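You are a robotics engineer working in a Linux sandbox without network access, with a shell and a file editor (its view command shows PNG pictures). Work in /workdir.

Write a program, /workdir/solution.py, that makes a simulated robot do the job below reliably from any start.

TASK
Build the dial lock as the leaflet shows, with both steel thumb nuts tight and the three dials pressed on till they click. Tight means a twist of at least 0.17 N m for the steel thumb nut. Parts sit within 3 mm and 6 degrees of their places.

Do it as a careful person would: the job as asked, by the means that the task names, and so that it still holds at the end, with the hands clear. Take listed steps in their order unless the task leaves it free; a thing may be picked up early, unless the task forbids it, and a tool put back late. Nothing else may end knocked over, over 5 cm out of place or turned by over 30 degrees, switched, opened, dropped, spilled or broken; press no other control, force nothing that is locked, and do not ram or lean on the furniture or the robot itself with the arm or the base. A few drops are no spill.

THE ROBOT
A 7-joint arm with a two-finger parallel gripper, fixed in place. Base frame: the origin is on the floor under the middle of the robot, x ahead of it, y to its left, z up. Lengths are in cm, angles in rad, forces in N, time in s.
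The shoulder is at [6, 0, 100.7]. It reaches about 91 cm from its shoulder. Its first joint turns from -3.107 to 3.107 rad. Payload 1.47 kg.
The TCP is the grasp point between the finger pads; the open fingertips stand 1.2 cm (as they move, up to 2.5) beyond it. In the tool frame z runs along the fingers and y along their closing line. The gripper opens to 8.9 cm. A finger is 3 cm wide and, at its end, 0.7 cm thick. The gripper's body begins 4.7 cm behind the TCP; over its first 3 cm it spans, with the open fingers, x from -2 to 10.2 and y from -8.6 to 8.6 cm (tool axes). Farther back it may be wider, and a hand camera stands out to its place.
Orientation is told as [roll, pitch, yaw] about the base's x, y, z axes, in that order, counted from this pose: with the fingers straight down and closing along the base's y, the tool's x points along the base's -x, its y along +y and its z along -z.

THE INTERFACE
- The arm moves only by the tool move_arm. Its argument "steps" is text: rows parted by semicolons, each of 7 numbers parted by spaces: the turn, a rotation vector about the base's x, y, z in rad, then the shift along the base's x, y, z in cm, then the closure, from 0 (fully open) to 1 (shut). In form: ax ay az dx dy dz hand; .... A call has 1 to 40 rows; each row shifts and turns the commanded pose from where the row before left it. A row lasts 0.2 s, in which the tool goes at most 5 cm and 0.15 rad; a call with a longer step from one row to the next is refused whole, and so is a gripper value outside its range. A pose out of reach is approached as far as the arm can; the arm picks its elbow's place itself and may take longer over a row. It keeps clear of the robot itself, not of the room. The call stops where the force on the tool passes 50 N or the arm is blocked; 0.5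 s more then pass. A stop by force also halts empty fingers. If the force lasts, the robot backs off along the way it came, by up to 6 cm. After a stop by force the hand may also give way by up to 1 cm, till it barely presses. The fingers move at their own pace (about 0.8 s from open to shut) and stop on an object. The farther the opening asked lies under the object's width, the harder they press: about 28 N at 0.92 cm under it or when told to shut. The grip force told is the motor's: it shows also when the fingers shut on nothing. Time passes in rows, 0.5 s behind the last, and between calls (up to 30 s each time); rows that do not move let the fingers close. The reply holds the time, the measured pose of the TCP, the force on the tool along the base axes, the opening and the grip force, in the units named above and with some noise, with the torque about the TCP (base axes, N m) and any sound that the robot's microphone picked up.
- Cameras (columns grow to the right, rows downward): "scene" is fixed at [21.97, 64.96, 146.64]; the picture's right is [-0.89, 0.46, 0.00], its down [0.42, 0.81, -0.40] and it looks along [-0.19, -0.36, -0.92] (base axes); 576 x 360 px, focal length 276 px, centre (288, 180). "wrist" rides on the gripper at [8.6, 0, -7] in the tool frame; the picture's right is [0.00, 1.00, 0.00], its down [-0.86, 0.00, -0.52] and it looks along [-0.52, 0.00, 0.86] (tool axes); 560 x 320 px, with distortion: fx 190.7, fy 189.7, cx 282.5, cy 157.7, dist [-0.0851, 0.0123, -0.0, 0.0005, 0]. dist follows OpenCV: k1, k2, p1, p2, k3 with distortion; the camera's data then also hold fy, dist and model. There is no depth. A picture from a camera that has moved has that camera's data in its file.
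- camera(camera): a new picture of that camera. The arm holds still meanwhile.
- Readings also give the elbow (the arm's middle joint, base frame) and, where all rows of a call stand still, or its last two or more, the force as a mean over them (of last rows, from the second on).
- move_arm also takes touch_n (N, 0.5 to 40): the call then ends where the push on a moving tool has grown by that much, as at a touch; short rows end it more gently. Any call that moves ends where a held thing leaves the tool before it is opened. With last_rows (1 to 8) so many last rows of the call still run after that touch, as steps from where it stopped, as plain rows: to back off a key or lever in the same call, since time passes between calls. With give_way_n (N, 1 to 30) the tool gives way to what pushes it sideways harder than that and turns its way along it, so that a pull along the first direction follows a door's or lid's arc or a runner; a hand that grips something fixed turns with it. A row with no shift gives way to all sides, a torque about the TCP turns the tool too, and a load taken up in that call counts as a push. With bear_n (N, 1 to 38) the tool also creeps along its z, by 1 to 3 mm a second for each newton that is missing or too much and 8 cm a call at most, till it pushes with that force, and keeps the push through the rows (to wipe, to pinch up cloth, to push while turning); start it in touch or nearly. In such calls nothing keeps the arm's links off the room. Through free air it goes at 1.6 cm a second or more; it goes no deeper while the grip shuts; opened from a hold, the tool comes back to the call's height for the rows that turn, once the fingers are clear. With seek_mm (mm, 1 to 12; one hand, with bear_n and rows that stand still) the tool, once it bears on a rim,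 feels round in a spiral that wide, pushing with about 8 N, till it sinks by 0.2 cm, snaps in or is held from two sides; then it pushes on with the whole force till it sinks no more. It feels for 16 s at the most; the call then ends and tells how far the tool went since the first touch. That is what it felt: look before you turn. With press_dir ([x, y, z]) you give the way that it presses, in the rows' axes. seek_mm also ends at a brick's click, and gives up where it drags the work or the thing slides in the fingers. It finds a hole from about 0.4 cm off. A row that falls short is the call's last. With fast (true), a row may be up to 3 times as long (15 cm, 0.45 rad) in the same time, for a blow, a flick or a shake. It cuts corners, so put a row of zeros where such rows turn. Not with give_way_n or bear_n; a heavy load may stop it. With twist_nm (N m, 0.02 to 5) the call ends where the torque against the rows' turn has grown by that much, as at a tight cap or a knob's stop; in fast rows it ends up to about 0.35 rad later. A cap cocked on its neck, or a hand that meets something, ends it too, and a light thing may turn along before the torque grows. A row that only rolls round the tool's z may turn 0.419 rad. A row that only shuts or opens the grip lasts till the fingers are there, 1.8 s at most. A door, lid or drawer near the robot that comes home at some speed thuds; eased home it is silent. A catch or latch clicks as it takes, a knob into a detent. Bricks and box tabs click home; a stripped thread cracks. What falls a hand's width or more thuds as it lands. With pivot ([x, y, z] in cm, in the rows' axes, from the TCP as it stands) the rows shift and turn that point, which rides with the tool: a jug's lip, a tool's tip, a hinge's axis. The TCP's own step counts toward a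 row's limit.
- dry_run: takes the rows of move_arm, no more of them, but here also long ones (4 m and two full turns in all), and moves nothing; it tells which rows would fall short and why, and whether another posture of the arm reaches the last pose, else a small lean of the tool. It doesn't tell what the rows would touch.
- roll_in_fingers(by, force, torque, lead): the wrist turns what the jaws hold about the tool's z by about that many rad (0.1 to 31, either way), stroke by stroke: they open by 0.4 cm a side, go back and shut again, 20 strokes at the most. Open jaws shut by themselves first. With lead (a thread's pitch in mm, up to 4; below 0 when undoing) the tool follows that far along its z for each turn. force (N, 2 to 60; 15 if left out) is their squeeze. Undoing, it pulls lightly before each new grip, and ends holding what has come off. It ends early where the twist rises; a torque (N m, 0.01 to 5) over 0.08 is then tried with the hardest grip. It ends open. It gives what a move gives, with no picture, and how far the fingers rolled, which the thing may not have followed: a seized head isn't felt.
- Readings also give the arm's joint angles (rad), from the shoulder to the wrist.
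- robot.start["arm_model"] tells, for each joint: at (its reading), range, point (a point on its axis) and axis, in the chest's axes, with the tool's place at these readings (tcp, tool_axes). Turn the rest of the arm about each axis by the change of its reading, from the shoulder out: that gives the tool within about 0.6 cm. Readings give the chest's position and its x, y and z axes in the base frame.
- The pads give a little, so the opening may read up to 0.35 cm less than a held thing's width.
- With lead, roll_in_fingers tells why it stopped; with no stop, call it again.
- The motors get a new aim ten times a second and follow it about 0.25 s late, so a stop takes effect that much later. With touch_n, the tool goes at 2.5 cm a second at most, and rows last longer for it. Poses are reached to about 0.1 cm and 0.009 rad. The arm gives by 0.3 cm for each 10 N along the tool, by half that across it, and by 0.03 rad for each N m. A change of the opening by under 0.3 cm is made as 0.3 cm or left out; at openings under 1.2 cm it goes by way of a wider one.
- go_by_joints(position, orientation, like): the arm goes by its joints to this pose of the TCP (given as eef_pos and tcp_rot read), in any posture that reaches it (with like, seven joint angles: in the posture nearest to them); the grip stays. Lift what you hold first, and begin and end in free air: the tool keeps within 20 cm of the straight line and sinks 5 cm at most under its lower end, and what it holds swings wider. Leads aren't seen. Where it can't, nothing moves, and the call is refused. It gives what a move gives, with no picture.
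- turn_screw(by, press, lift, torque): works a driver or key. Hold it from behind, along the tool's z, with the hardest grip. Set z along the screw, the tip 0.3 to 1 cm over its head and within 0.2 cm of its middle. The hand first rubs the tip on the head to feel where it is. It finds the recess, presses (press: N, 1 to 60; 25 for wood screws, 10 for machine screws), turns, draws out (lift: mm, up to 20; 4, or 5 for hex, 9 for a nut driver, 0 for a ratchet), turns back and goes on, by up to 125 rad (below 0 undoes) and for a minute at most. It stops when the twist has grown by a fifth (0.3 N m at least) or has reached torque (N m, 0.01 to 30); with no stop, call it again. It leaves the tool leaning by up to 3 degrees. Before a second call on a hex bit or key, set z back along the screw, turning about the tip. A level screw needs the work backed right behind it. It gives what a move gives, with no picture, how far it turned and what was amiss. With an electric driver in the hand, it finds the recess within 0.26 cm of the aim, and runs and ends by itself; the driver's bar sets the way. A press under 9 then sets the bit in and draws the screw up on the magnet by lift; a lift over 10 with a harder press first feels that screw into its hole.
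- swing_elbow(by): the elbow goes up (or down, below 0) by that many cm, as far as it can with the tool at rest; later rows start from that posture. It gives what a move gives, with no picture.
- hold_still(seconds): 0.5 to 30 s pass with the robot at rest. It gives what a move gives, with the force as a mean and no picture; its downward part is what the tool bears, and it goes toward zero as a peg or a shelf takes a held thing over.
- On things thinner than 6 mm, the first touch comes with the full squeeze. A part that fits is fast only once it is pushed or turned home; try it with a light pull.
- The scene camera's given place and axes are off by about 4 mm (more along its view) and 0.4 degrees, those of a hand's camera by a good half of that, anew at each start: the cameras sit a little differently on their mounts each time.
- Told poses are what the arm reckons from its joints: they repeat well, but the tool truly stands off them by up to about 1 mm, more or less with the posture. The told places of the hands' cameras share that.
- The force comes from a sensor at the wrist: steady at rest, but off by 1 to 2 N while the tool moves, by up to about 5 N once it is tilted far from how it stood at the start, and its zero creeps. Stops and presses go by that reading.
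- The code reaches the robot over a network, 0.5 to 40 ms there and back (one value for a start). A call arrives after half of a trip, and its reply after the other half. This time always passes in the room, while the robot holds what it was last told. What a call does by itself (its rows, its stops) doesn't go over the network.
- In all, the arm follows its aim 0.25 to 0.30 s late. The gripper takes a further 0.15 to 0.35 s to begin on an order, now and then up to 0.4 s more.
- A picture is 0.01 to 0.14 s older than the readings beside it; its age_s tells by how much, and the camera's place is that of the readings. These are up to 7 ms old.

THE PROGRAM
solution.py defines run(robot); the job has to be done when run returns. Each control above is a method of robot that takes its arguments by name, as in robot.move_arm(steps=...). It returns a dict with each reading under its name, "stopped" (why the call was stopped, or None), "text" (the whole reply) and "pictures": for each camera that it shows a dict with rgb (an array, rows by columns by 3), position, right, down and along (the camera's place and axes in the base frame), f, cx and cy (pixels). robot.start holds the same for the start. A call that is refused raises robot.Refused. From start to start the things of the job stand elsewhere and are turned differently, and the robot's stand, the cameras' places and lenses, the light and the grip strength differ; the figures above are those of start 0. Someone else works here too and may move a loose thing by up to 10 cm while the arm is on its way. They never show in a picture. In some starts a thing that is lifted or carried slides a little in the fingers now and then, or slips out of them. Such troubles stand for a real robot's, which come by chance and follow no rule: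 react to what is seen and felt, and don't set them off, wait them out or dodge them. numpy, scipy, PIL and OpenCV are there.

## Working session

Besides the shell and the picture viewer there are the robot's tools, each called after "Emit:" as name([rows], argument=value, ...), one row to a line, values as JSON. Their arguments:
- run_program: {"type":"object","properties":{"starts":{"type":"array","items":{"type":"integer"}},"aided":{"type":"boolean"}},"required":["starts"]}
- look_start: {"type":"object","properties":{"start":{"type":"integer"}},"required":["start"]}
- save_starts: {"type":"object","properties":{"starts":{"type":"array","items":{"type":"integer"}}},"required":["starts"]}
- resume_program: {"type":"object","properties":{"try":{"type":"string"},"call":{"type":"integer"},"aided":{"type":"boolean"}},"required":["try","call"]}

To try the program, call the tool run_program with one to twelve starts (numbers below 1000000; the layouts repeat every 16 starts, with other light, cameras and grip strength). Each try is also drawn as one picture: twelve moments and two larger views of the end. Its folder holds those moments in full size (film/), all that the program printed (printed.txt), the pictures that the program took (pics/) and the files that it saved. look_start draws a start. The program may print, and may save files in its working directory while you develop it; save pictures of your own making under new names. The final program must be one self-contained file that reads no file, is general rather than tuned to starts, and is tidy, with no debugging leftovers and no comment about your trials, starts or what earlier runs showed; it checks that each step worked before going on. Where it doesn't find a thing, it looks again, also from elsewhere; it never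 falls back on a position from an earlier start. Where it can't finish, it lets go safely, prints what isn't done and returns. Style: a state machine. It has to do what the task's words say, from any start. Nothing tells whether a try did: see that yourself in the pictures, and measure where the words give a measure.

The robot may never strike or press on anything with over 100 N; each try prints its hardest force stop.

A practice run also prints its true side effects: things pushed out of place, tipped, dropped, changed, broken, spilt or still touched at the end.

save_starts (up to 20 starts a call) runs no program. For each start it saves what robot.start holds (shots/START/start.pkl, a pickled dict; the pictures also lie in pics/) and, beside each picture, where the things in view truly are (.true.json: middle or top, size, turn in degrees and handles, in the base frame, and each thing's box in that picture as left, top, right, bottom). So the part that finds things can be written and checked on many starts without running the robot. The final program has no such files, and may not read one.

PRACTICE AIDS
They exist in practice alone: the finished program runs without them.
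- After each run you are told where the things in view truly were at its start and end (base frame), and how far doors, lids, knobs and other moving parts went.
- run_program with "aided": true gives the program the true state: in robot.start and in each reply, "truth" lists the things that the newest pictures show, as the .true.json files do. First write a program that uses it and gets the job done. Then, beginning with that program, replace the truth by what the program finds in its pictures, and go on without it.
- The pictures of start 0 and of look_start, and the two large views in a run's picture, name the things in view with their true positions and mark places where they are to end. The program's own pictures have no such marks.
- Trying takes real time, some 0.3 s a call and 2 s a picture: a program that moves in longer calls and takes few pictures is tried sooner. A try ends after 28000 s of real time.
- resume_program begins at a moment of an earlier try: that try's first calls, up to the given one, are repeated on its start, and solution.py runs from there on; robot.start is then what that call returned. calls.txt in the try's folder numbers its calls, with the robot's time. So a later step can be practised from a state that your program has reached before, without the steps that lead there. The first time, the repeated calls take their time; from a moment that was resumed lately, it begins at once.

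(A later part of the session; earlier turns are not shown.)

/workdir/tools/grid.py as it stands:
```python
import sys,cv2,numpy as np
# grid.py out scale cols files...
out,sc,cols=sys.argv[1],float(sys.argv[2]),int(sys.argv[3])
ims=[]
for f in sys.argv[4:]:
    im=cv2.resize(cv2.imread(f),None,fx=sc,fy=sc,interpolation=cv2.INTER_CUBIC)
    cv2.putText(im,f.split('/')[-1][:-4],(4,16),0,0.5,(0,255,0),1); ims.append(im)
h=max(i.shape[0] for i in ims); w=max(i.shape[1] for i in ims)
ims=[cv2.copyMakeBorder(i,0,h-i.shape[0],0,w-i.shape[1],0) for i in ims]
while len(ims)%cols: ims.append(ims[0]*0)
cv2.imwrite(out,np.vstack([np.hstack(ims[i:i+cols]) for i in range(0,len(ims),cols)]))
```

```bash
cd /workdir && cat view/all.txt; nproc; free -g; python3 -c "import cv2, scipy, numpy; print(cv2.__version__, scipy.__version__, numpy.__version__)"
```

```text
0 [-3.83, 47.13, 108.63] [0.0, 0.002, -0.002] [0.01, -0.01, 100.7] [1.761, 0.01, 0.016, 1.686, 0.002, 1.443, -1.365] [ 21.97  64.96 146.64] 275.5 (360, 576, 3) 190.7 [-0.0851  0.0123 -0.      0.0005  0.    ] (320, 560, 3)
     {'name': 'black lock cover', 'centre': [29.6, 39.4, 75.7], 'size': [24.0, 5.8, 0.6], 'yaw': -34.0, 'tilt': 0, 'foot_top_z': [75.4, 76.0]}
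     {'name': 'blue code wheel', 'centre': [26.0, 69.4, 75.3], 'size': [3.4, 3.2, 2.6], 'yaw': -88.0, 'tilt': 0, 'foot_top_z': [74.0, 76.6]}
     {'name': 'blue latch cover', 'centre': [4.2, 72.1, 74.2], 'size': [5.0, 11.4, 0.5], 'yaw': -42.0, 'tilt': 0, 'foot_top_z': [74.0, 74.5]}
     {'name': 'locking bar', 'centre': [47.9, 33.2, 75.6], 'size': [15.0, 1.4, 3.2], 'yaw': 141.0, 'tilt': 0, 'foot_top_z': [74.0, 77.2]}
     {'name': 'number dial', 'centre': [49.2, 20.7, 74.8], 'size': [3.2, 3.2, 1.7], 'yaw': 32.0, 'tilt': 0, 'foot_top_z': [74.0, 75.7]}
     {'name': 'number dial', 'centre': [60.8, 23.2, 74.8], 'size': [3.2, 3.2, 1.7], 'yaw': 39.0, 'tilt': 0, 'foot_top_z': [74.0, 75.7]}
     {'name': 'number dial', 'centre': [68.8, 37.2, 74.8], 'size': [3.2, 3.2, 1.7], 'yaw': 52.0, 'tilt': 0, 'foot_top_z': [74.0, 75.7]}
     {'name': 'red code wheel', 'centre': [21.4, 58.2, 75.3], 'size': [3.4, 3.2, 2.6], 'yaw': 46.0, 'tilt': 0, 'foot_top_z': [74.0, 76.6]}
     {'name': 'steel thumb nut', 'centre': [48.8, 55.7, 74.7], 'size': [2.5, 2.4, 1.4], 'yaw': 70.0, 'tilt': 0, 'foot_top_z': [74.0, 75.4]}
     {'name': 'steel thumb nut', 'centre': [60.6, 43.4, 74.7], 'size': [2.5, 2.4, 1.4], 'yaw': 157.0, 'tilt': 0, 'foot_top_z': [74.0, 75.4]}
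     {'name': 'white code wheel', 'centre': [35.3, 66.2, 75.3], 'size': [3.4, 3.2, 2.6], 'yaw': 151.0, 'tilt': 0, 'foot_top_z': [74.0, 76.6]}
1 [25.09, 41.01, 106.92] [0.0, 0.0, 0.0] [-0.01, -0.0, 100.69] [1.124, -0.093, 0.01, 1.85, 0.0, 1.382, -2.009] [ 22.07 -64.9  146.73] 226.3 (360, 576, 3) 190.7 [-0.0851  0.0123 -0.      0.0005  0.    ] (320, 560, 3)
     {'name': 'black lock cover', 'centre': [26.0, 36.6, 75.7], 'size': [24.0, 5.8, 0.6], 'yaw': -23.0, 'tilt': 0, 'foot_top_z': [75.4, 76.0]}
     {'name': 'blue code wheel', 'centre': [40.6, 59.5, 75.3], 'size': [3.4, 3.2, 2.6], 'yaw': 53.0, 'tilt': 0, 'foot_top_z': [74.0, 76.6]}
     {'name': 'blue latch cover', 'centre': [7.8, 61.5, 74.2], 'size': [5.0, 11.4, 0.5], 'yaw': -42.0, 'tilt': 0, 'foot_top_z': [74.0, 74.5]}
     {'name': 'cover rest', 'centre': [26.0, 36.6, 74.7], 'size': [17.2, 7.0, 1.4], 'yaw': -23.0, 'tilt': 0, 'foot_top_z': [74.0, 75.4]}
     {'name': 'locking bar', 'centre': [44.9, 17.4, 75.6], 'size': [15.0, 1.4, 3.2], 'yaw': -143.0, 'tilt': 0, 'foot_top_z': [74.0, 77.2]}
     {'name': 'number dial', 'centre': [43.4, 28.4, 74.8], 'size': [3.2, 3.2, 1.7], 'yaw': 138.0, 'tilt': 0, 'foot_top_z': [74.0, 75.7]}
     {'name': 'number dial', 'centre': [58.1, 17.3, 74.8], 'size': [3.2, 3.2, 1.7], 'yaw': -27.0, 'tilt': 0, 'foot_top_z': [74.0, 75.7]}
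     {'name': 'number dial', 'centre': [62.2, 24.8, 74.8], 'size': [3.2, 3.2, 1.7], 'yaw': -85.0, 'tilt': 0, 'foot_top_z': [74.0, 75.7]}
     {'name': 'red code wheel', 'centre': [51.6, 51.7, 75.3], 'size': [3.4, 3.2, 2.6], 'yaw': 16.0, 'tilt': 0, 'foot_top_z': [74.0, 76.6]}
     {'name': 'steel thumb nut', 'centre': [37.1, 23.8, 74.7], 'size': [2.5, 2.4, 1.4], 'yaw': 84.0, 'tilt': 0, 'foot_top_z': [74.0, 75.4]}
     {'name': 'steel thumb nut', 'centre': [49.3, 11.3, 74.7], 'size': [2.5, 2.4, 1.4], 'yaw': -65.0, 'tilt': 0, 'foot_top_z': [74.0, 75.4]}
     {'name': 'white code wheel', 'centre': [28.9, 65.9, 75.3], 'size': [3.4, 3.2, 2.6], 'yaw': -87.0, 'tilt': 0, 'foot_top_z': [74.0, 76.6]}
2 [-1.07, 42.48, 106.77] [0.0, 0.0, 0.0] [-0.01, -0.01, 100.69] [1.707, -0.166, 0.026, 1.93, 0.005, 1.375, -1.41] [ 39.95  64.95 130.64] 193.0 (360, 576, 3) 190.7 [-0.0851  0.0123 -0.      0.0005  0.    ] (320, 560, 3)
     {'name': 'black lock cover', 'centre': [22.2, 30.5, 75.7], 'size': [24.0, 5.8, 0.6], 'yaw': -40.0, 'tilt': 0, 'foot_top_z': [75.4, 76.0]}
     {'name': 'blue code wheel', 'centre': [39.2, 51.0, 75.3], 'size': [3.4, 3.2, 2.6], 'yaw': -151.0, 'tilt': 0, 'foot_top_z': [74.0, 76.6]}
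     {'name': 'blue latch cover', 'centre': [0.7, 61.5, 74.2], 'size': [5.0, 11.4, 0.5], 'yaw': -42.0, 'tilt': 0, 'foot_top_z': [74.0, 74.5]}
     {'name': 'cover rest', 'centre': [22.2, 30.5, 74.7], 'size': [17.2, 7.0, 1.4], 'yaw': -40.0, 'tilt': 0, 'foot_top_z': [74.0, 75.4]}
     {'name': 'locking bar', 'centre': [60.6, 9.9, 75.6], 'size': [15.0, 1.4, 3.2], 'yaw': -136.0, 'tilt': 0, 'foot_top_z': [74.0, 77.2]}
     {'name': 'number dial', 'centre': [37.9, 12.4, 74.8], 'size': [3.2, 3.2, 1.7], 'yaw': -123.0, 'tilt': 0, 'foot_top_z': [74.0, 75.7]}
     {'name': 'number dial', 'centre': [45.9, 14.0, 74.8], 'size': [3.2, 3.2, 1.7], 'yaw': -53.0, 'tilt': 0, 'foot_top_z': [74.0, 75.7]}
     {'name': 'number dial', 'centre': [60.5, 20.2, 74.8], 'size': [3.2, 3.2, 1.7], 'yaw': 172.0, 'tilt': 0, 'foot_top_z': [74.0, 75.7]}
     {'name': 'red code wheel', 'centre': [37.5, 66.1, 75.3], 'size': [3.4, 3.2, 2.6], 'yaw': -95.0, 'tilt': 0, 'foot_top_z': [74.0, 76.6]}
     {'name': 'rusty slide bolt', 'centre': [-3.2, 68.2, 75.8], 'size': [20.0, 2.8, 3.6], 'yaw': 43.0, 'tilt': 0, 'foot_top_z': [74.0, 77.6]}
     {'name': 'steel thumb nut', 'centre': [35.7, 33.7, 74.7], 'size': [2.5, 2.4, 1.4], 'yaw': 120.0, 'tilt': 0, 'foot_top_z': [74.0, 75.4]}
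     {'name': 'steel thumb nut', 'centre': [48.9, 37.8, 74.7], 'size': [2.5, 2.4, 1.4], 'yaw': -129.0, 'tilt': 0, 'foot_top_z': [74.0, 75.4]}
     {'name': 'white code wheel', 'centre': [23.8, 48.3, 75.3], 'size': [3.4, 3.2, 2.6], 'yaw': 154.0, 'tilt': 0, 'foot_top_z': [74.0, 76.6]}
3 [32.73, 15.27, 102.42] [0.0, 0.0, -0.002] [0.01, 0.01, 100.7] [0.916, -0.623, -0.307, 2.403, -0.183, 1.342, -2.435] [  5.09 -64.95 130.68] 277.1 (360, 576, 3) 190.7 [-0.0851  0.0123 -0.      0.0005  0.    ] (320, 560, 3)
     {'name': 'black lock cover', 'centre': [30.9, -1.7, 75.7], 'size': [24.0, 5.8, 0.6], 'yaw': -92.0, 'tilt': 0, 'foot_top_z': [75.4, 76.0]}
     {'name': 'blue code wheel', 'centre': [43.6, -12.9, 75.3], 'size': [3.4, 3.2, 2.6], 'yaw': 112.0, 'tilt': 0, 'foot_top_z': [74.0, 76.6]}
     {'name': 'blue latch cover', 'centre': [39.0, 38.0, 74.2], 'size': [5.0, 11.4, 0.5], 'yaw': -87.0, 'tilt': 0, 'foot_top_z': [74.0, 74.5]}
     {'name': 'brass thumb nut', 'centre': [56.0, 39.0, 74.7], 'size': [3.0, 2.9, 1.4], 'yaw': -90.0, 'tilt': 0, 'foot_top_z': [74.0, 75.4]}
     {'name': 'cover rest', 'centre': [30.9, -1.7, 74.7], 'size': [17.2, 7.0, 1.4], 'yaw': -92.0, 'tilt': 0, 'foot_top_z': [74.0, 75.4]}
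     {'name': 'locking bar', 'centre': [39.3, -32.6, 75.6], 'size': [15.0, 1.4, 3.2], 'yaw': -71.0, 'tilt': 0, 'foot_top_z': [74.0, 77.2]}
     {'name': 'number dial', 'centre': [32.3, -39.9, 74.8], 'size': [3.2, 3.2, 1.7], 'yaw': -66.0, 'tilt': 0, 'foot_top_z': [74.0, 75.7]}
     {'name': 'number dial', 'centre': [33.0, -19.5, 74.8], 'size': [3.2, 3.2, 1.7], 'yaw': -26.0, 'tilt': 0, 'foot_top_z': [74.0, 75.7]}
     {'name': 'number dial', 'centre': [49.2, -26.2, 74.8], 'size': [3.2, 3.2, 1.7], 'yaw': -71.0, 'tilt': 0, 'foot_top_z': [74.0, 75.7]}
     {'name': 'red code wheel', 'centre': [48.5, 12.7, 75.3], 'size': [3.4, 3.2, 2.6], 'yaw': -124.0, 'tilt': 0, 'foot_top_z': [74.0, 76.6]}
     {'name': 'rusty slide bolt', 'centre': [41.0, 45.5, 75.8], 'size': [20.0, 2.8, 3.6], 'yaw': -2.0, 'tilt': 0, 'foot_top_z': [74.0, 77.6]}
     {'name': 'steel thumb nut', 'centre': [32.5, -28.5, 74.7], 'size': [2.5, 2.4, 1.4], 'yaw': -19.0, 'tilt': 0, 'foot_top_z': [74.0, 75.4]}
     {'name': 'steel thumb nut', 'centre': [57.2, -17.7, 74.7], 'size': [2.5, 2.4, 1.4], 'yaw': 47.0, 'tilt': 0, 'foot_top_z': [74.0, 75.4]}
     {'name': 'white code wheel', 'centre': [57.7, -2.3, 75.3], 'size': [3.4, 3.2, 2.6], 'yaw': 62.0, 'tilt': 0, 'foot_top_z': [74.0, 76.6]}
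4 [44.89, 7.33, 103.33] [0.0, 0.0, 0.002] [0.01, -0.0, 100.7] [1.525, -0.688, -1.018, 2.103, -0.574, 1.466, -2.445] [ 22.02  64.93 146.65] 294.0 (360, 576, 3) 190.7 [-0.0851  0.0123 -0.      0.0005  0.    ] (320, 560, 3)
     {'name': 'black lock cover', 'centre': [30.1, 45.2, 75.7], 'size': [24.0, 5.8, 0.6], 'yaw': -44.0, 'tilt': 0, 'foot_top_z': [75.4, 76.0]}
     {'name': 'blue code wheel', 'centre': [46.5, 28.5, 75.3], 'size': [3.4, 3.2, 2.6], 'yaw': -46.0, 'tilt': 0, 'foot_top_z': [74.0, 76.6]}
     {'name': 'locking bar', 'centre': [50.2, 15.5, 75.6], 'size': [15.0, 1.4, 3.2], 'yaw': 131.0, 'tilt': 0, 'foot_top_z': [74.0, 77.2]}
     {'name': 'number dial', 'centre': [43.2, 34.6, 74.8], 'size': [3.2, 3.2, 1.7], 'yaw': -128.0, 'tilt': 0, 'foot_top_z': [74.0, 75.7]}
     {'name': 'number dial', 'centre': [65.1, 23.4, 74.8], 'size': [3.2, 3.2, 1.7], 'yaw': -18.0, 'tilt': 0, 'foot_top_z': [74.0, 75.7]}
     {'name': 'number dial', 'centre': [80.7, 38.7, 74.8], 'size': [3.2, 3.2, 1.7], 'yaw': -15.0, 'tilt': 0, 'foot_top_z': [74.0, 75.7]}
     {'name': 'red code wheel', 'centre': [52.4, 50.8, 75.3], 'size': [3.4, 3.2, 2.6], 'yaw': -30.0, 'tilt': 0, 'foot_top_z': [74.0, 76.6]}
     {'name': 'steel thumb nut', 'centre': [62.7, 29.9, 74.7], 'size': [2.5, 2.4, 1.4], 'yaw': 45.0, 'tilt': 0, 'foot_top_z': [74.0, 75.4]}
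     {'name': 'steel thumb nut', 'centre': [68.0, 31.5, 74.7], 'size': [2.5, 2.4, 1.4], 'yaw': -7.0, 'tilt': 0, 'foot_top_z': [74.0, 75.4]}
     {'name': 'white code wheel', 'centre': [46.7, 55.2, 75.3], 'size': [3.4, 3.2, 2.6], 'yaw': -6.0, 'tilt': 0, 'foot_top_z': [74.0, 76.6]}
5 [38.1, 23.61, 109.09] [0.0, 0.0, 0.002] [-0.01, -0.0, 100.69] [0.81, -0.272, -0.15, 1.963, -0.04, 1.447, -2.471] [ 22.01  64.97 146.63] 193.0 (360, 576, 3) 190.7 [-0.0851  0.0123 -0.      0.0005  0.    ] (320, 560, 3)
     {'name': 'black lock cover', 'centre': [19.3, 43.7, 75.7], 'size': [24.0, 5.8, 0.6], 'yaw': -35.0, 'tilt': 0, 'foot_top_z': [75.4, 76.0]}
     {'name': 'blue code wheel', 'centre': [26.2, 69.4, 75.3], 'size': [3.4, 3.2, 2.6], 'yaw': -18.0, 'tilt': 0, 'foot_top_z': [74.0, 76.6]}
     {'name': 'cover rest', 'centre': [19.3, 43.7, 74.7], 'size': [17.2, 7.0, 1.4], 'yaw': -35.0, 'tilt': 0, 'foot_top_z': [74.0, 75.4]}
     {'name': 'locking bar', 'centre': [46.1, 49.1, 75.6], 'size': [15.0, 1.4, 3.2], 'yaw': 137.0, 'tilt': 0, 'foot_top_z': [74.0, 77.2]}
     {'name': 'number dial', 'centre': [36.7, 22.3, 74.8], 'size': [3.2, 3.2, 1.7], 'yaw': 119.0, 'tilt': 0, 'foot_top_z': [74.0, 75.7]}
     {'name': 'number dial', 'centre': [43.4, 30.5, 74.8], 'size': [3.2, 3.2, 1.7], 'yaw': -40.0, 'tilt': 0, 'foot_top_z': [74.0, 75.7]}
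     {'name': 'number dial', 'centre': [46.7, 18.3, 74.8], 'size': [3.2, 3.2, 1.7], 'yaw': -180.0, 'tilt': 0, 'foot_top_z': [74.0, 75.7]}
     {'name': 'red code wheel', 'centre': [36.6, 34.4, 75.3], 'size': [3.4, 3.2, 2.6], 'yaw': -156.0, 'tilt': 0, 'foot_top_z': [74.0, 76.6]}
     {'name': 'steel thumb nut', 'centre': [64.7, 27.6, 74.7], 'size': [2.5, 2.4, 1.4], 'yaw': 172.0, 'tilt': 0, 'foot_top_z': [74.0, 75.4]}
     {'name': 'steel thumb nut', 'centre': [65.9, 37.1, 74.7], 'size': [2.5, 2.4, 1.4], 'yaw': 137.0, 'tilt': 0, 'foot_top_z': [74.0, 75.4]}
     {'name': 'white code wheel', 'centre': [34.0, 60.6, 75.3], 'size': [3.4, 3.2, 2.6], 'yaw': 126.0, 'tilt': 0, 'foot_top_z': [74.0, 76.6]}
6 [0.26, 42.12, 100.89] [0.0, 0.0, 0.002] [-0.01, 0.0, 100.7] [1.7, -0.175, 0.005, 2.107, 0.002, 1.208, -1.438] [  5.01  49.98 146.63] 226.5 (360, 576, 3) 190.7 [-0.0851  0.0123 -0.      0.0005  0.    ] (320, 560, 3)
     {'name': 'black lock cover', 'centre': [23.2, 45.2, 75.7], 'size': [24.0, 5.8, 0.6], 'yaw': -61.0, 'tilt': 0, 'foot_top_z': [75.4, 76.0]}
     {'name': 'blue code wheel', 'centre': [40.9, 61.7, 75.3], 'size': [3.4, 3.2, 2.6], 'yaw': -14.0, 'tilt': 0, 'foot_top_z': [74.0, 76.6]}
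     {'name': 'blue latch cover', 'centre': [4.2, 72.1, 74.2], 'size': [5.0, 11.4, 0.5], 'yaw': -42.0, 'tilt': 0, 'foot_top_z': [74.0, 74.5]}
     {'name': 'cover rest', 'centre': [23.2, 45.2, 74.7], 'size': [17.2, 7.0, 1.4], 'yaw': -61.0, 'tilt': 0, 'foot_top_z': [74.0, 75.4]}
     {'name': 'locking bar', 'centre': [69.4, 31.2, 75.6], 'size': [15.0, 1.4, 3.2], 'yaw': 19.0, 'tilt': 0, 'foot_top_z': [74.0, 77.2]}
     {'name': 'number dial', 'centre': [55.1, 25.1, 74.8], 'size': [3.2, 3.2, 1.7], 'yaw': 125.0, 'tilt': 0, 'foot_top_z': [74.0, 75.7]}
     {'name': 'number dial', 'centre': [58.0, 14.7, 74.8], 'size': [3.2, 3.2, 1.7], 'yaw': 96.0, 'tilt': 0, 'foot_top_z': [74.0, 75.7]}
     {'name': 'number dial', 'centre': [60.9, 40.1, 74.8], 'size': [3.2, 3.2, 1.7], 'yaw': 36.0, 'tilt': 0, 'foot_top_z': [74.0, 75.7]}
     {'name': 'red code wheel', 'centre': [28.2, 65.2, 75.3], 'size': [3.4, 3.2, 2.6], 'yaw': -14.0, 'tilt': 0, 'foot_top_z': [74.0, 76.6]}
     {'name': 'rusty slide bolt', 'centre': [0.3, 78.8, 75.8], 'size': [20.0, 2.8, 3.6], 'yaw': 43.0, 'tilt': 0, 'foot_top_z': [74.0, 77.6]}
     {'name': 'steel thumb nut', 'centre': [46.4, 36.9, 74.7], 'size': [2.5, 2.4, 1.4], 'yaw': 78.0, 'tilt': 0, 'foot_top_z': [74.0, 75.4]}
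     {'name': 'steel thumb nut', 'centre': [52.0, 48.1, 74.7], 'size': [2.5, 2.4, 1.4], 'yaw': -94.0, 'tilt': 0, 'foot_top_z': [74.0, 75.4]}
     {'name': 'white code wheel', 'centre': [34.3, 60.0, 75.3], 'size': [3.4, 3.2, 2.6], 'yaw': 140.0, 'tilt': 0, 'foot_top_z': [74.0, 76.6]}
7 [3.85, 37.62, 105.16] [-0.002, 0.002, -0.003] [-0.01, -0.01, 100.69] [1.595, -0.346, 0.026, 2.145, 0.01, 1.344, -1.52] [ 39.95  64.98 146.64] 248.2 (360, 576, 3) 190.7 [-0.0851  0.0123 -0.      0.0005  0.    ] (320, 560, 3)
     {'name': 'black lock cover', 'centre': [20.8, 47.3, 75.7], 'size': [24.0, 5.8, 0.6], 'yaw': -47.0, 'tilt': 0, 'foot_top_z': [75.4, 76.0]}
     {'name': 'blue code wheel', 'centre': [14.5, 65.2, 75.3], 'size': [3.4, 3.2, 2.6], 'yaw': -134.0, 'tilt': 0, 'foot_top_z': [74.0, 76.6]}
     {'name': 'cover rest', 'centre': [20.8, 47.3, 74.7], 'size': [17.2, 7.0, 1.4], 'yaw': -47.0, 'tilt': 0, 'foot_top_z': [74.0, 75.4]}
     {'name': 'locking bar', 'centre': [40.1, 35.8, 75.6], 'size': [15.0, 1.4, 3.2], 'yaw': -30.0, 'tilt': 0, 'foot_top_z': [74.0, 77.2]}
     {'name': 'number dial', 'centre': [46.6, 57.2, 74.8], 'size': [3.2, 3.2, 1.7], 'yaw': -36.0, 'tilt': 0, 'foot_top_z': [74.0, 75.7]}
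     {'name': 'number dial', 'centre': [56.2, 21.1, 74.8], 'size': [3.2, 3.2, 1.7], 'yaw': -19.0, 'tilt': 0, 'foot_top_z': [74.0, 75.7]}
     {'name': 'number dial', 'centre': [75.8, 43.7, 74.8], 'size': [3.2, 3.2, 1.7], 'yaw': 151.0, 'tilt': 0, 'foot_top_z': [74.0, 75.7]}
     {'name': 'red code wheel', 'centre': [34.1, 48.7, 75.3], 'size': [3.4, 3.2, 2.6], 'yaw': 122.0, 'tilt': 0, 'foot_top_z': [74.0, 76.6]}
     {'name': 'steel thumb nut', 'centre': [45.2, 25.1, 74.7], 'size': [2.5, 2.4, 1.4], 'yaw': 57.0, 'tilt': 0, 'foot_top_z': [74.0, 75.4]}
     {'name': 'steel thumb nut', 'centre': [56.7, 32.7, 74.7], 'size': [2.5, 2.4, 1.4], 'yaw': 44.0, 'tilt': 0, 'foot_top_z': [74.0, 75.4]}
     {'name': 'white code wheel', 'centre': [21.9, 66.1, 75.3], 'size': [3.4, 3.2, 2.6], 'yaw': 37.0, 'tilt': 0, 'foot_top_z': [74.0, 76.6]}
8 [40.89, 21.66, 106.31] [0.0, 0.0, 0.0] [0.01, 0.01, 100.69] [0.944, -0.248, -0.34, 2.009, -0.084, 1.368, -2.512] [ 22.02  64.93 130.65] 193.0 (360, 576, 3) 190.7 [-0.0851  0.0123 -0.      0.0005  0.    ] (320, 560, 3)
     {'name': 'black lock cover', 'centre': [23.0, 38.6, 75.7], 'size': [24.0, 5.8, 0.6], 'yaw': -43.0, 'tilt': 0, 'foot_top_z': [75.4, 76.0]}
     {'name': 'blue code wheel', 'centre': [15.2, 64.4, 75.3], 'size': [3.4, 3.2, 2.6], 'yaw': 49.0, 'tilt': 0, 'foot_top_z': [74.0, 76.6]}
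     {'name': 'cover rest', 'centre': [23.0, 38.6, 74.7], 'size': [17.2, 7.0, 1.4], 'yaw': -43.0, 'tilt': 0, 'foot_top_z': [74.0, 75.4]}
     {'name': 'locking bar', 'centre': [55.8, 13.8, 75.6], 'size': [15.0, 1.4, 3.2], 'yaw': 56.0, 'tilt': 0, 'foot_top_z': [74.0, 77.2]}
     {'name': 'number dial', 'centre': [39.0, 56.0, 74.8], 'size': [3.2, 3.2, 1.7], 'yaw': 111.0, 'tilt': 0, 'foot_top_z': [74.0, 75.7]}
     {'name': 'number dial', 'centre': [52.6, 24.7, 74.8], 'size': [3.2, 3.2, 1.7], 'yaw': 27.0, 'tilt': 0, 'foot_top_z': [74.0, 75.7]}
     {'name': 'number dial', 'centre': [61.0, 32.0, 74.8], 'size': [3.2, 3.2, 1.7], 'yaw': 90.0, 'tilt': 0, 'foot_top_z': [74.0, 75.7]}
     {'name': 'red code wheel', 'centre': [26.8, 65.8, 75.3], 'size': [3.4, 3.2, 2.6], 'yaw': -157.0, 'tilt': 0, 'foot_top_z': [74.0, 76.6]}
     {'name': 'steel thumb nut', 'centre': [58.5, 42.5, 74.7], 'size': [2.5, 2.4, 1.4], 'yaw': 109.0, 'tilt': 0, 'foot_top_z': [74.0, 75.4]}
     {'name': 'steel thumb nut', 'centre': [64.2, 36.5, 74.7], 'size': [2.5, 2.4, 1.4], 'yaw': 20.0, 'tilt': 0, 'foot_top_z': [74.0, 75.4]}
     {'name': 'white code wheel', 'centre': [41.3, 31.4, 75.3], 'size': [3.4, 3.2, 2.6], 'yaw': -32.0, 'tilt': 0, 'foot_top_z': [74.0, 76.6]}
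9 [17.5, 44.64, 106.44] [0.0, 0.0, 0.0] [0.0, 0.01, 100.7] [1.295, -0.063, 0.023, 1.831, 0.002, 1.374, -1.824] [ 39.98  64.94 130.65] 260.0 (360, 576, 3) 190.7 [-0.0851  0.0123 -0.      0.0005  0.    ] (320, 560, 3)
     {'name': 'black lock cover', 'centre': [17.5, 39.9, 75.7], 'size': [24.0, 5.8, 0.6], 'yaw': -46.0, 'tilt': 0, 'foot_top_z': [75.4, 76.0]}
     {'name': 'blue code wheel', 'centre': [25.3, 59.2, 75.3], 'size': [3.4, 3.2, 2.6], 'yaw': 53.0, 'tilt': 0, 'foot_top_z': [74.0, 76.6]}
     {'name': 'blue latch cover', 'centre': [0.7, 68.6, 74.2], 'size': [5.0, 11.4, 0.5], 'yaw': -42.0, 'tilt': 0, 'foot_top_z': [74.0, 74.5]}
     {'name': 'cover rest', 'centre': [17.5, 39.9, 74.7], 'size': [17.2, 7.0, 1.4], 'yaw': -46.0, 'tilt': 0, 'foot_top_z': [74.0, 75.4]}
     {'name': 'locking bar', 'centre': [27.7, 46.5, 75.6], 'size': [15.0, 1.4, 3.2], 'yaw': 113.0, 'tilt': 0, 'foot_top_z': [74.0, 77.2]}
     {'name': 'number dial', 'centre': [30.9, 28.3, 74.8], 'size': [3.2, 3.2, 1.7], 'yaw': -178.0, 'tilt': 0, 'foot_top_z': [74.0, 75.7]}
     {'name': 'number dial', 'centre': [45.4, 22.8, 74.8], 'size': [3.2, 3.2, 1.7], 'yaw': 69.0, 'tilt': 0, 'foot_top_z': [74.0, 75.7]}
     {'name': 'number dial', 'centre': [51.1, 14.0, 74.8], 'size': [3.2, 3.2, 1.7], 'yaw': -16.0, 'tilt': 0, 'foot_top_z': [74.0, 75.7]}
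     {'name': 'red code wheel', 'centre': [36.7, 38.9, 75.3], 'size': [3.4, 3.2, 2.6], 'yaw': 99.0, 'tilt': 0, 'foot_top_z': [74.0, 76.6]}
     {'name': 'steel thumb nut', 'centre': [57.0, 17.5, 74.7], 'size': [2.5, 2.4, 1.4], 'yaw': -111.0, 'tilt': 0, 'foot_top_z': [74.0, 75.4]}
     {'name': 'steel thumb nut', 'centre': [68.5, 40.7, 74.7], 'size': [2.5, 2.4, 1.4], 'yaw': -72.0, 'tilt': 0, 'foot_top_z': [74.0, 75.4]}
     {'name': 'white code wheel', 'centre': [57.3, 45.0, 75.3], 'size': [3.4, 3.2, 2.6], 'yaw': -165.0, 'tilt': 0, 'foot_top_z': [74.0, 76.6]}
10 [39.57, 35.86, 110.25] [0.0, 0.0, 0.0] [-0.01, 0.01, 100.7] [0.796, 0.052, 0.023, 1.59, -0.002, 1.499, -2.321] [  5.08 -49.96 146.67] 232.7 (360, 576, 3) 190.7 [-0.0851  0.0123 -0.      0.0005  0.    ] (320, 560, 3)
     {'name': 'black lock cover', 'centre': [34.1, 37.3, 75.7], 'size': [24.0, 5.8, 0.6], 'yaw': -48.0, 'tilt': 0, 'foot_top_z': [75.4, 76.0]}
     {'name': 'blue code wheel', 'centre': [58.8, 42.4, 75.3], 'size': [3.4, 3.2, 2.6], 'yaw': 59.0, 'tilt': 0, 'foot_top_z': [74.0, 76.6]}
     {'name': 'cover rest', 'centre': [34.1, 37.3, 74.7], 'size': [17.2, 7.0, 1.4], 'yaw': -48.0, 'tilt': 0, 'foot_top_z': [74.0, 75.4]}
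     {'name': 'leaflet', 'centre': [63.7, 57.8, 87.3], 'size': [42.0, 19.3, 26.5], 'yaw': -47.0, 'tilt': 0, 'foot_top_z': [74.0, 100.5]}
     {'name': 'locking bar', 'centre': [64.7, 29.0, 75.6], 'size': [15.0, 1.4, 3.2], 'yaw': 49.0, 'tilt': 0, 'foot_top_z': [74.0, 77.2]}
     {'name': 'number dial', 'centre': [37.9, 17.7, 74.8], 'size': [3.2, 3.2, 1.7], 'yaw': 31.0, 'tilt': 0, 'foot_top_z': [74.0, 75.7]}
     {'name': 'number dial', 'centre': [61.6, 36.4, 74.8], 'size': [3.2, 3.2, 1.7], 'yaw': -176.0, 'tilt': 0, 'foot_top_z': [74.0, 75.7]}
     {'name': 'number dial', 'centre': [62.8, 14.5, 74.8], 'size': [3.2, 3.2, 1.7], 'yaw': 2.0, 'tilt': 0, 'foot_top_z': [74.0, 75.7]}
     {'name': 'red code wheel', 'centre': [40.2, 50.9, 75.3], 'size': [3.4, 3.2, 2.6], 'yaw': -45.0, 'tilt': 0, 'foot_top_z': [74.0, 76.6]}
     {'name': 'steel thumb nut', 'centre': [52.7, 8.3, 74.7], 'size': [2.5, 2.4, 1.4], 'yaw': -31.0, 'tilt': 0, 'foot_top_z': [74.0, 75.4]}
     {'name': 'steel thumb nut', 'centre': [71.8, 14.2, 74.7], 'size': [2.5, 2.4, 1.4], 'yaw': 110.0, 'tilt': 0, 'foot_top_z': [74.0, 75.4]}
     {'name': 'white code wheel', 'centre': [23.7, 34.6, 75.3], 'size': [3.4, 3.2, 2.6], 'yaw': 117.0, 'tilt': 0, 'foot_top_z': [74.0, 76.6]}
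11 [22.82, 28.86, 109.65] [0.0, 0.0, 0.002] [0.01, -0.01, 100.71] [1.042, -0.483, 0.002, 2.126, 0.002, 1.497, -2.1] [  5.09  64.99 130.68] 193.0 (360, 576, 3) 190.7 [-0.0851  0.0123 -0.      0.0005  0.    ] (320, 560, 3)
     {'name': 'black lock cover', 'centre': [29.2, 39.9, 75.7], 'size': [24.0, 5.8, 0.6], 'yaw': -54.0, 'tilt': 0, 'foot_top_z': [75.4, 76.0]}
     {'name': 'blue code wheel', 'centre': [41.7, 27.4, 75.3], 'size': [3.4, 3.2, 2.6], 'yaw': -60.0, 'tilt': 0, 'foot_top_z': [74.0, 76.6]}
     {'name': 'cover rest', 'centre': [29.2, 39.9, 74.7], 'size': [17.2, 7.0, 1.4], 'yaw': -54.0, 'tilt': 0, 'foot_top_z': [74.0, 75.4]}
     {'name': 'locking bar', 'centre': [57.5, 7.1, 75.6], 'size': [15.0, 1.4, 3.2], 'yaw': 95.0, 'tilt': 0, 'foot_top_z': [74.0, 77.2]}
     {'name': 'number dial', 'centre': [39.3, 17.7, 74.8], 'size': [3.2, 3.2, 1.7], 'yaw': -13.0, 'tilt': 0, 'foot_top_z': [74.0, 75.7]}
     {'name': 'number dial', 'centre': [58.6, 34.9, 74.8], 'size': [3.2, 3.2, 1.7], 'yaw': -34.0, 'tilt': 0, 'foot_top_z': [74.0, 75.7]}
     {'name': 'number dial', 'centre': [71.8, 16.1, 74.8], 'size': [3.2, 3.2, 1.7], 'yaw': -160.0, 'tilt': 0, 'foot_top_z': [74.0, 75.7]}
     {'name': 'red code wheel', 'centre': [24.1, 61.5, 75.3], 'size': [3.4, 3.2, 2.6], 'yaw': -27.0, 'tilt': 0, 'foot_top_z': [74.0, 76.6]}
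     {'name': 'steel thumb nut', 'centre': [52.6, 21.2, 74.7], 'size': [2.5, 2.4, 1.4], 'yaw': 97.0, 'tilt': 0, 'foot_top_z': [74.0, 75.4]}
     {'name': 'steel thumb nut', 'centre': [69.9, 23.0, 74.7], 'size': [2.5, 2.4, 1.4], 'yaw': 114.0, 'tilt': 0, 'foot_top_z': [74.0, 75.4]}
     {'name': 'white code wheel', 'centre': [54.7, 45.1, 75.3], 'size': [3.4, 3.2, 2.6], 'yaw': 106.0, 'tilt': 0, 'foot_top_z': [74.0, 76.6]}
12 [46.28, -2.42, 102.5] [0.0, -0.002, -0.001] [-0.0, 0.01, 100.72] [-1.676, -0.995, 1.073, 2.063, 0.834, 1.665, 2.36] [ 22.01 -64.89 130.7 ] 257.5 (360, 576, 3) 190.7 [-0.0851  0.0123 -0.      0.0005  0.    ] (320, 560, 3)
     {'name': 'black lock cover', 'centre': [30.1, 34.4, 75.7], 'size': [24.0, 5.8, 0.6], 'yaw': -45.0, 'tilt': 0, 'foot_top_z': [75.4, 76.0]}
     {'name': 'blue code wheel', 'centre': [38.4, 44.0, 75.3], 'size': [3.4, 3.2, 2.6], 'yaw': 46.0, 'tilt': 0, 'foot_top_z': [74.0, 76.6]}
     {'name': 'locking bar', 'centre': [48.0, 5.7, 75.6], 'size': [15.0, 1.4, 3.2], 'yaw': 146.0, 'tilt': 0, 'foot_top_z': [74.0, 77.2]}
     {'name': 'number dial', 'centre': [41.6, 23.0, 74.8], 'size': [3.2, 3.2, 1.7], 'yaw': 51.0, 'tilt': 0, 'foot_top_z': [74.0, 75.7]}
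     {'name': 'number dial', 'centre': [70.0, 28.2, 74.8], 'size': [3.2, 3.2, 1.7], 'yaw': 75.0, 'tilt': 0, 'foot_top_z': [74.0, 75.7]}
     {'name': 'number dial', 'centre': [72.7, 9.3, 74.8], 'size': [3.2, 3.2, 1.7], 'yaw': -26.0, 'tilt': 0, 'foot_top_z': [74.0, 75.7]}
     {'name': 'red code wheel', 'centre': [22.9, 53.9, 75.3], 'size': [3.4, 3.2, 2.6], 'yaw': -122.0, 'tilt': 0, 'foot_top_z': [74.0, 76.6]}
     {'name': 'steel thumb nut', 'centre': [58.1, 15.8, 74.7], 'size': [2.5, 2.4, 1.4], 'yaw': 77.0, 'tilt': 0, 'foot_top_z': [74.0, 75.4]}
     {'name': 'steel thumb nut', 'centre': [58.7, -3.2, 74.7], 'size': [2.5, 2.4, 1.4], 'yaw': 106.0, 'tilt': 0, 'foot_top_z': [74.0, 75.4]}
     {'name': 'white code wheel', 'centre': [51.0, 38.9, 75.3], 'size': [3.4, 3.2, 2.6], 'yaw': -39.0, 'tilt': 0, 'foot_top_z': [74.0, 76.6]}
13 [38.2, 18.64, 109.12] [0.0, 0.0, 0.004] [-0.01, -0.0, 100.7] [1.065, -0.401, -0.428, 2.039, -0.164, 1.473, -2.461] [ 39.95 -64.91 146.7 ] 240.7 (360, 576, 3) 190.7 [-0.0851  0.0123 -0.      0.0005  0.    ] (320, 560, 3)
     {'name': 'black lock cover', 'centre': [15.4, 46.1, 75.7], 'size': [24.0, 5.8, 0.6], 'yaw': -47.0, 'tilt': 0, 'foot_top_z': [75.4, 76.0]}
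     {'name': 'blue code wheel', 'centre': [31.4, 43.6, 75.3], 'size': [3.4, 3.2, 2.6], 'yaw': 155.0, 'tilt': 0, 'foot_top_z': [74.0, 76.6]}
     {'name': 'locking bar', 'centre': [41.6, 22.9, 75.6], 'size': [15.0, 1.4, 3.2], 'yaw': -78.0, 'tilt': 0, 'foot_top_z': [74.0, 77.2]}
     {'name': 'number dial', 'centre': [37.6, 34.1, 74.8], 'size': [3.2, 3.2, 1.7], 'yaw': 85.0, 'tilt': 0, 'foot_top_z': [74.0, 75.7]}
     {'name': 'number dial', 'centre': [52.1, 14.5, 74.8], 'size': [3.2, 3.2, 1.7], 'yaw': 133.0, 'tilt': 0, 'foot_top_z': [74.0, 75.7]}
     {'name': 'number dial', 'centre': [60.5, 22.1, 74.8], 'size': [3.2, 3.2, 1.7], 'yaw': 11.0, 'tilt': 0, 'foot_top_z': [74.0, 75.7]}
     {'name': 'steel thumb nut', 'centre': [51.7, 32.3, 74.7], 'size': [2.5, 2.4, 1.4], 'yaw': 34.0, 'tilt': 0, 'foot_top_z': [74.0, 75.4]}
     {'name': 'steel thumb nut', 'centre': [53.5, 25.2, 74.7], 'size': [2.5, 2.4, 1.4], 'yaw': -141.0, 'tilt': 0, 'foot_top_z': [74.0, 75.4]}
     {'name': 'white code wheel', 'centre': [23.7, 54.6, 75.3], 'size': [3.4, 3.2, 2.6], 'yaw': -147.0, 'tilt': 0, 'foot_top_z': [74.0, 76.6]}
14 [48.01, -19.99, 107.26] [0.0, 0.0, 0.0] [0.01, -0.0, 100.69] [-0.464, -0.047, 0.019, 1.792, 0.002, 1.398, 2.697] [ 21.96 -64.93 146.66] 239.9 (360, 576, 3) 190.7 [-0.0851  0.0123 -0.      0.0005  0.    ] (320, 560, 3)
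     {'name': 'black lock cover', 'centre': [40.9, 20.3, 75.7], 'size': [24.0, 5.8, 0.6], 'yaw': -90.0, 'tilt': 0, 'foot_top_z': [75.4, 76.0]}
     {'name': 'blue code wheel', 'centre': [57.3, -0.2, 75.3], 'size': [3.4, 3.2, 2.6], 'yaw': 11.0, 'tilt': 0, 'foot_top_z': [74.0, 76.6]}
     {'name': 'leaflet', 'centre': [77.0, -4.5, 87.3], 'size': [42.0, 19.3, 26.5], 'yaw': -74.0, 'tilt': 0, 'foot_top_z': [74.0, 100.5]}
     {'name': 'locking bar', 'centre': [32.2, -22.7, 75.6], 'size': [15.0, 1.4, 3.2], 'yaw': 32.0, 'tilt': 0, 'foot_top_z': [74.0, 77.2]}
     {'name': 'number dial', 'centre': [32.9, 6.4, 74.8], 'size': [3.2, 3.2, 1.7], 'yaw': -46.0, 'tilt': 0, 'foot_top_z': [74.0, 75.7]}
     {'name': 'number dial', 'centre': [44.8, -21.6, 74.8], 'size': [3.2, 3.2, 1.7], 'yaw': -49.0, 'tilt': 0, 'foot_top_z': [74.0, 75.7]}
     {'name': 'number dial', 'centre': [52.3, -21.5, 74.8], 'size': [3.2, 3.2, 1.7], 'yaw': -150.0, 'tilt': 0, 'foot_top_z': [74.0, 75.7]}
     {'name': 'red code wheel', 'centre': [43.2, -1.2, 75.3], 'size': [3.4, 3.2, 2.6], 'yaw': 64.0, 'tilt': 0, 'foot_top_z': [74.0, 76.6]}
     {'name': 'steel thumb nut', 'centre': [41.4, -7.4, 74.7], 'size': [2.5, 2.4, 1.4], 'yaw': 38.0, 'tilt': 0, 'foot_top_z': [74.0, 75.4]}
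     {'name': 'steel thumb nut', 'centre': [57.4, -7.8, 74.7], 'size': [2.5, 2.4, 1.4], 'yaw': 170.0, 'tilt': 0, 'foot_top_z': [74.0, 75.4]}
     {'name': 'white code wheel', 'centre': [57.1, 21.1, 75.3], 'size': [3.4, 3.2, 2.6], 'yaw': 74.0, 'tilt': 0, 'foot_top_z': [74.0, 76.6]}
15 [39.03, 3.18, 107.24] [0.0, 0.002, 0.002] [0.0, -0.0, 100.7] [1.314, -0.852, -0.78, 2.164, -0.56, 1.648, -2.454] [ 22.01  64.91 130.66] 215.7 (360, 576, 3) 190.7 [-0.0851  0.0123 -0.      0.0005  0.    ] (320, 560, 3)
     {'name': 'black lock cover', 'centre': [26.6, 32.0, 75.7], 'size': [24.0, 5.8, 0.6], 'yaw': -46.0, 'tilt': 0, 'foot_top_z': [75.4, 76.0]}
     {'name': 'blue code wheel', 'centre': [32.8, 56.8, 75.3], 'size': [3.4, 3.2, 2.6], 'yaw': 101.0, 'tilt': 0, 'foot_top_z': [74.0, 76.6]}
     {'name': 'locking bar', 'centre': [48.4, 17.3, 75.6], 'size': [15.0, 1.4, 3.2], 'yaw': -16.0, 'tilt': 0, 'foot_top_z': [74.0, 77.2]}
     {'name': 'number dial', 'centre': [38.2, 35.8, 74.8], 'size': [3.2, 3.2, 1.7], 'yaw': 45.0, 'tilt': 0, 'foot_top_z': [74.0, 75.7]}
     {'name': 'number dial', 'centre': [51.4, 5.6, 74.8], 'size': [3.2, 3.2, 1.7], 'yaw': -26.0, 'tilt': 0, 'foot_top_z': [74.0, 75.7]}
     {'name': 'number dial', 'centre': [70.7, 18.2, 74.8], 'size': [3.2, 3.2, 1.7], 'yaw': -78.0, 'tilt': 0, 'foot_top_z': [74.0, 75.7]}
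     {'name': 'red code wheel', 'centre': [23.0, 53.7, 75.3], 'size': [3.4, 3.2, 2.6], 'yaw': 95.0, 'tilt': 0, 'foot_top_z': [74.0, 76.6]}
     {'name': 'steel thumb nut', 'centre': [61.2, 40.2, 74.7], 'size': [2.5, 2.4, 1.4], 'yaw': -5.0, 'tilt': 0, 'foot_top_z': [74.0, 75.4]}
     {'name': 'steel thumb nut', 'centre': [62.0, 21.7, 74.7], 'size': [2.5, 2.4, 1.4], 'yaw': 121.0, 'tilt': 0, 'foot_top_z': [74.0, 75.4]}
     {'name': 'white code wheel', 'centre': [15.1, 51.0, 75.3], 'size': [3.4, 3.2, 2.6], 'yaw': 29.0, 'tilt': 0, 'foot_top_z': [74.0, 76.6]}
2
               total        used        free      shared  buff/cache   available
Mem:               3           0           3           0           0           3
Swap:              0           0           0
4.12.0 1.16.1 2.3.5
```

```bash
cd /workdir && ls runs/006_start0 runs/006_start0/pics | head -40; cat tools/exp2.py tools/explib.py; python3 tools/grid.py view/a.png 1.5 2 $(ls runs/006_start0/pics/*wrist.png | sed -n 2,5p)
```

```text
runs/006_start0:
calls.txt
film
film.png
pics
printed.txt
shots.pkl
solution.py

runs/006_start0/pics:
000_scene.json
000_scene.png
000_wrist.json
000_wrist.png
004_wrist.json
004_wrist.png
007_wrist.json
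007_wrist.png
009_wrist.json
009_wrist.png
012_wrist.json
012_wrist.png
016_wrist.json
016_wrist.png
020_wrist.json
020_wrist.png
022_wrist.json
022_wrist.png
024_wrist.json
024_wrist.png
027_wrist.json
027_wrist.png
029_wrist.json
029_wrist.png
031_wrist.json
031_wrist.png
034_wrist.json
034_wrist.png
036_wrist.json
036_wrist.png
def run(robot):
    a=A(robot); T={}
    def snap(n):
        o=a.snap(n)
        for t in o['truth']: T[(t['name'],tuple(t['centre']))]=t
    def pose(az,r=50,z=104):
        return np.array([6+r*np.cos(az),r*np.sin(az),z]),Rd(az+np.pi,-0.54)
    a.go(a.p*[1,1,0]+[0,0,108])
    p,R=pose(np.radians(30))
    o=robot.go_by_joints(position=list(p),orientation=list(rpyof(R)),like=[0.52,-0.2,0,2.0,0,0.8,0]); a.s=o; log(o['text'])
    for az in [30,65,0,-30]:
        a.go(*pose(np.radians(az))); snap('survey')
    lf=[t for t in T.values() if t['name']=='leaflet']
    log(lf)
    lf=min(lf,key=lambda t:np.hypot(*t['centre'][:2]))
    yaw=np.radians(lf['yaw']+90); u=np.array([np.cos(yaw),np.sin(yaw),0]); v=np.array([-u[1],u[0],0]); Z=np.array([0,0,1.])
    foot=np.array(lf['centre'])*[1,1,0]-9.65*u+74*Z; up=np.cos(0.45)*Z+np.sin(0.45)*u; nrm=-np.cos(0.45)*u+np.sin(0.45)*Z
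    R=Rd(yaw+np.pi,-1.1)
    cam=foot+19*up+5*v+22*(-np.cos(0.9)*u+np.sin(0.9)*Z)
    a.go(*pose(yaw,42,108))
    a.go(cam-R@np.array([8.6,0,-7]),R); snap('leaf')
    a.go(*pose(yaw,42,100))
    parts=[t for t in T.values() if t['name'].split()[-1] in('wheel','dial','bar') or t['name'] in('steel thumb nut','black lock cover')]
    parts.sort(key=lambda t:np.arctan2(t['centre'][1],t['centre'][0]-6))
    rng=np.random.default_rng(int(abs(a.s['time']*1000)))
    for t in parts:
        c=np.array(t['centre']); y=yaw+np.pi+rng.uniform(-1,1)
        d=np.array([np.cos(y),np.sin(y),0])
        a.goy(c*[1,1,0]+5.5*d+[0,0,86 if 'cover' in t['name'] else 83]+np.r_[rng.normal(0,.4,2),0],y); snap(t['name'])
    a.shots[0][1]['all']=list(T.values())
    a.save()
import numpy as np, cv2, pickle, json
from scipy.spatial.transform import Rotation as Rot
R0=np.diag([-1.,1,-1])
def Rof(rpy): return Rot.from_euler('xyz',rpy).as_matrix()@R0
def rpyof(R): return Rot.from_matrix(R@R0).as_euler('xyz')
def Rd(yaw,tilt=0.):
    return Rot.from_euler('z',yaw).as_matrix()@Rot.from_euler('y',-tilt).as_matrix()@R0
class A:
    def __init__(s,robot):
        s.r=robot; s.s=robot.start; s.g=0.; s.shots=[]
    @property
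    def p(s): return np.array(s.s['eef_pos'])
    @property
    def R(s): return Rof(s.s['tcp_rot'])
    def go(s,p=None,R=None,g=None,step=4.,**kw):
        p=s.p if p is None else np.array(p,float); R=s.R if R is None else R
        if g is not None: s.g=g
        d=p-s.p; w=Rot.from_matrix(R@s.R.T).as_rotvec()
        n=int(max(1,np.ceil(np.linalg.norm(d)/step),np.ceil(np.linalg.norm(w)/0.14)))
        row=' '.join('%.5f'%v for v in [*(w/n),*(d/n),s.g])
        while n>0:
            k=min(n,40); s.s=s.r.move_arm(steps=';'.join([row]*k),**kw); n-=k
        log('go',np.round(p,2),np.round(rpyof(R),3),'->',s.s['eef_pos'],s.s['tcp_rot'],s.s['stopped'],s.s['joint angles'],s.s['force'],list(s.s.get('pictures',{})))
    def snap(s,name):
        o=s.r.camera(camera='wrist'); o['state']={k:v for k,v in s.s.items() if k!='pictures'}
        s.shots.append((name,o)); return o
    def save(s,fn='shots.pkl'):
        pickle.dump(s.shots,open(fn,'wb'))
    def goy(s,p,yaw,**kw):
        # yaw reached without crossing the wrist's dead zone (yaw == azimuth)
        p=np.array(p,float)
        az0=np.arctan2(s.p[1],s.p[0]-6); az1=np.arctan2(p[1],p[0]-6)
        y0=s.s['tcp_rot'][2]
        q7=s.s['joint angles'][6]
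        y0u=az0+np.pi-q7; y0=y0+2*np.pi*np.round((y0u-y0)/2/np.pi)
        y1=az1+(yaw-az1)%(2*np.pi)
        n=int(np.ceil(abs(y1-y0)/2.5+1e-6)); p0=s.p
        for k in range(1,n+1): s.go(p0+(p-p0)*k/n,Rd(y0+(y1-y0)*k/n),**kw)
def log(*a):
    with open('log.txt','a') as f: print(*a,file=f)
```

View /workdir/view/a.png

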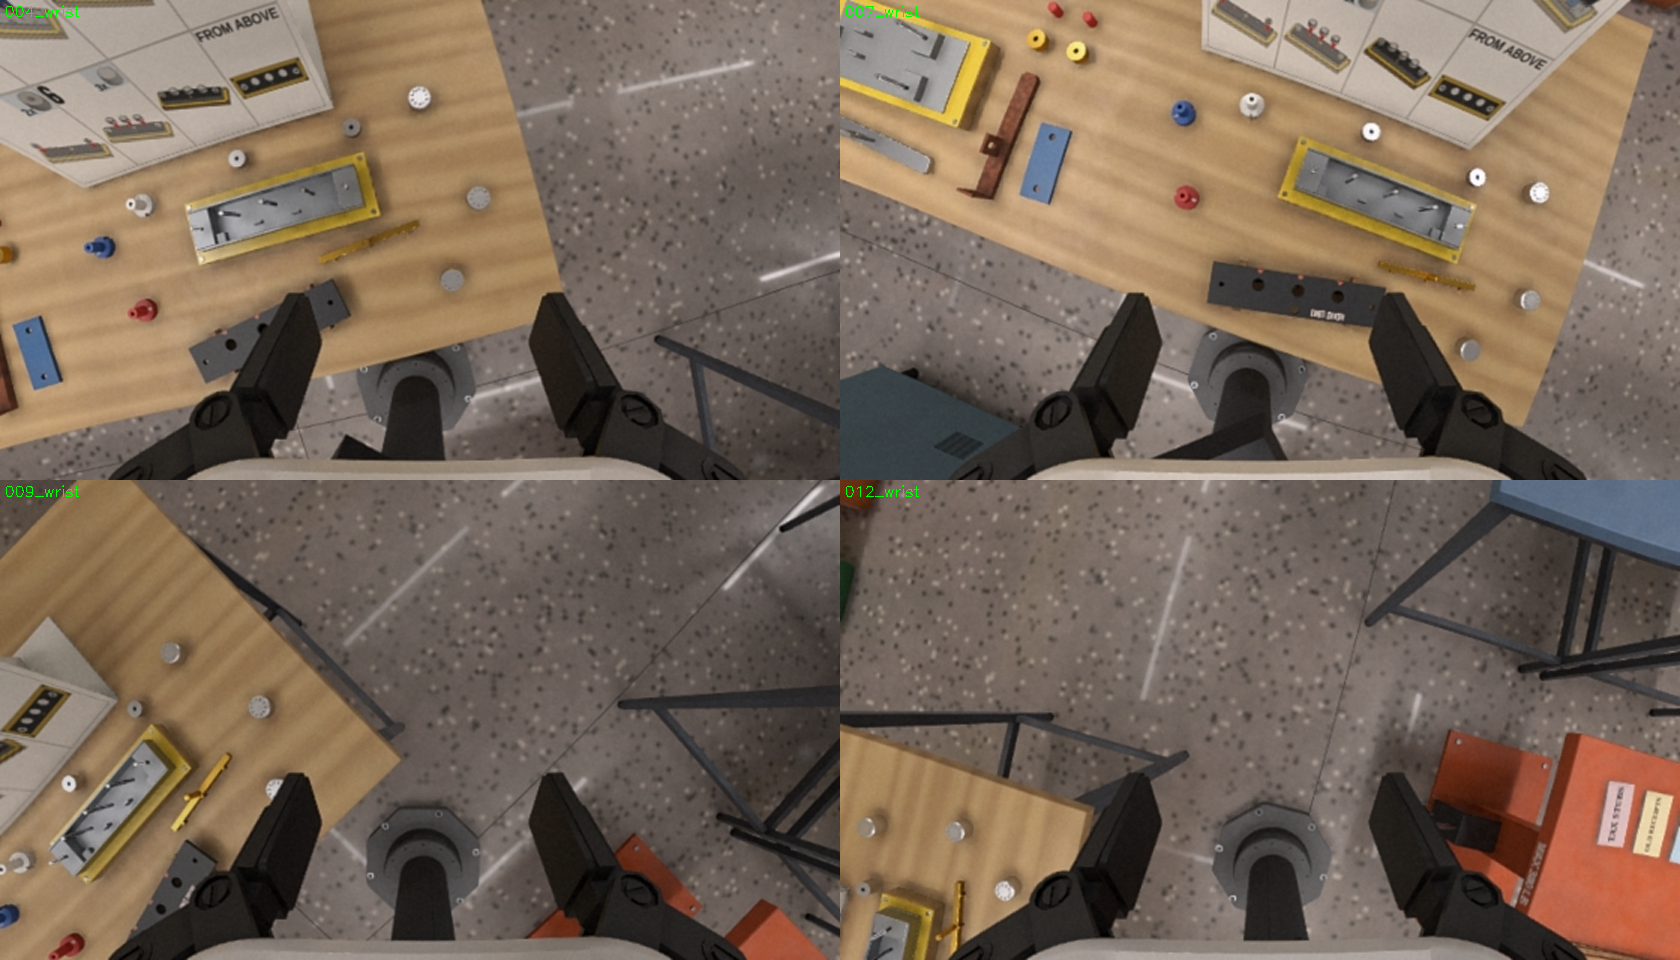

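```bash
cd /workdir && ls runs/004_start14/pics runs/003_start14/pics runs/005_start14/pics | head -80; python3 tools/grid.py view/a.png 3 1 runs/006_start0/pics/016_wrist.png
```

```text
runs/003_start14/pics:
000_scene.json
000_scene.png
000_wrist.json
000_wrist.png
002_wrist.json
002_wrist.png

runs/004_start14/pics:
000_scene.json
000_scene.png
000_wrist.json
000_wrist.png
002_wrist.json
002_wrist.png
004_wrist.json
004_wrist.png
006_wrist.json
006_wrist.png
008_wrist.json
008_wrist.png
011_wrist.json
011_wrist.png
013_wrist.json
013_wrist.png
016_wrist.json
016_wrist.png
018_wrist.json
018_wrist.png

runs/005_start14/pics:
000_scene.json
000_scene.png
000_wrist.json
000_wrist.png
003_wrist.json
003_wrist.png
006_wrist.json
006_wrist.png
008_wrist.json
008_wrist.png
010_wrist.json
010_wrist.png
012_wrist.json
012_wrist.png
015_wrist.json
015_wrist.png
018_wrist.json
018_wrist.png
021_wrist.json
021_wrist.png
023_wrist.json
023_wrist.png
025_wrist.json
025_wrist.png
027_wrist.json
027_wrist.png
030_wrist.json
030_wrist.png
032_wrist.json
032_wrist.png
034_wrist.json
034_wrist.png
037_wrist.json
037_wrist.png
039_wrist.json
039_wrist.png
041_wrist.json
041_wrist.png
044_wrist.json
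044_wrist.png
046_wrist.json
046_wrist.png
049_wrist.json
049_wrist.png
051_wrist.json
051_wrist.png
055_wrist.json
055_wrist.png
057_wrist.json
```

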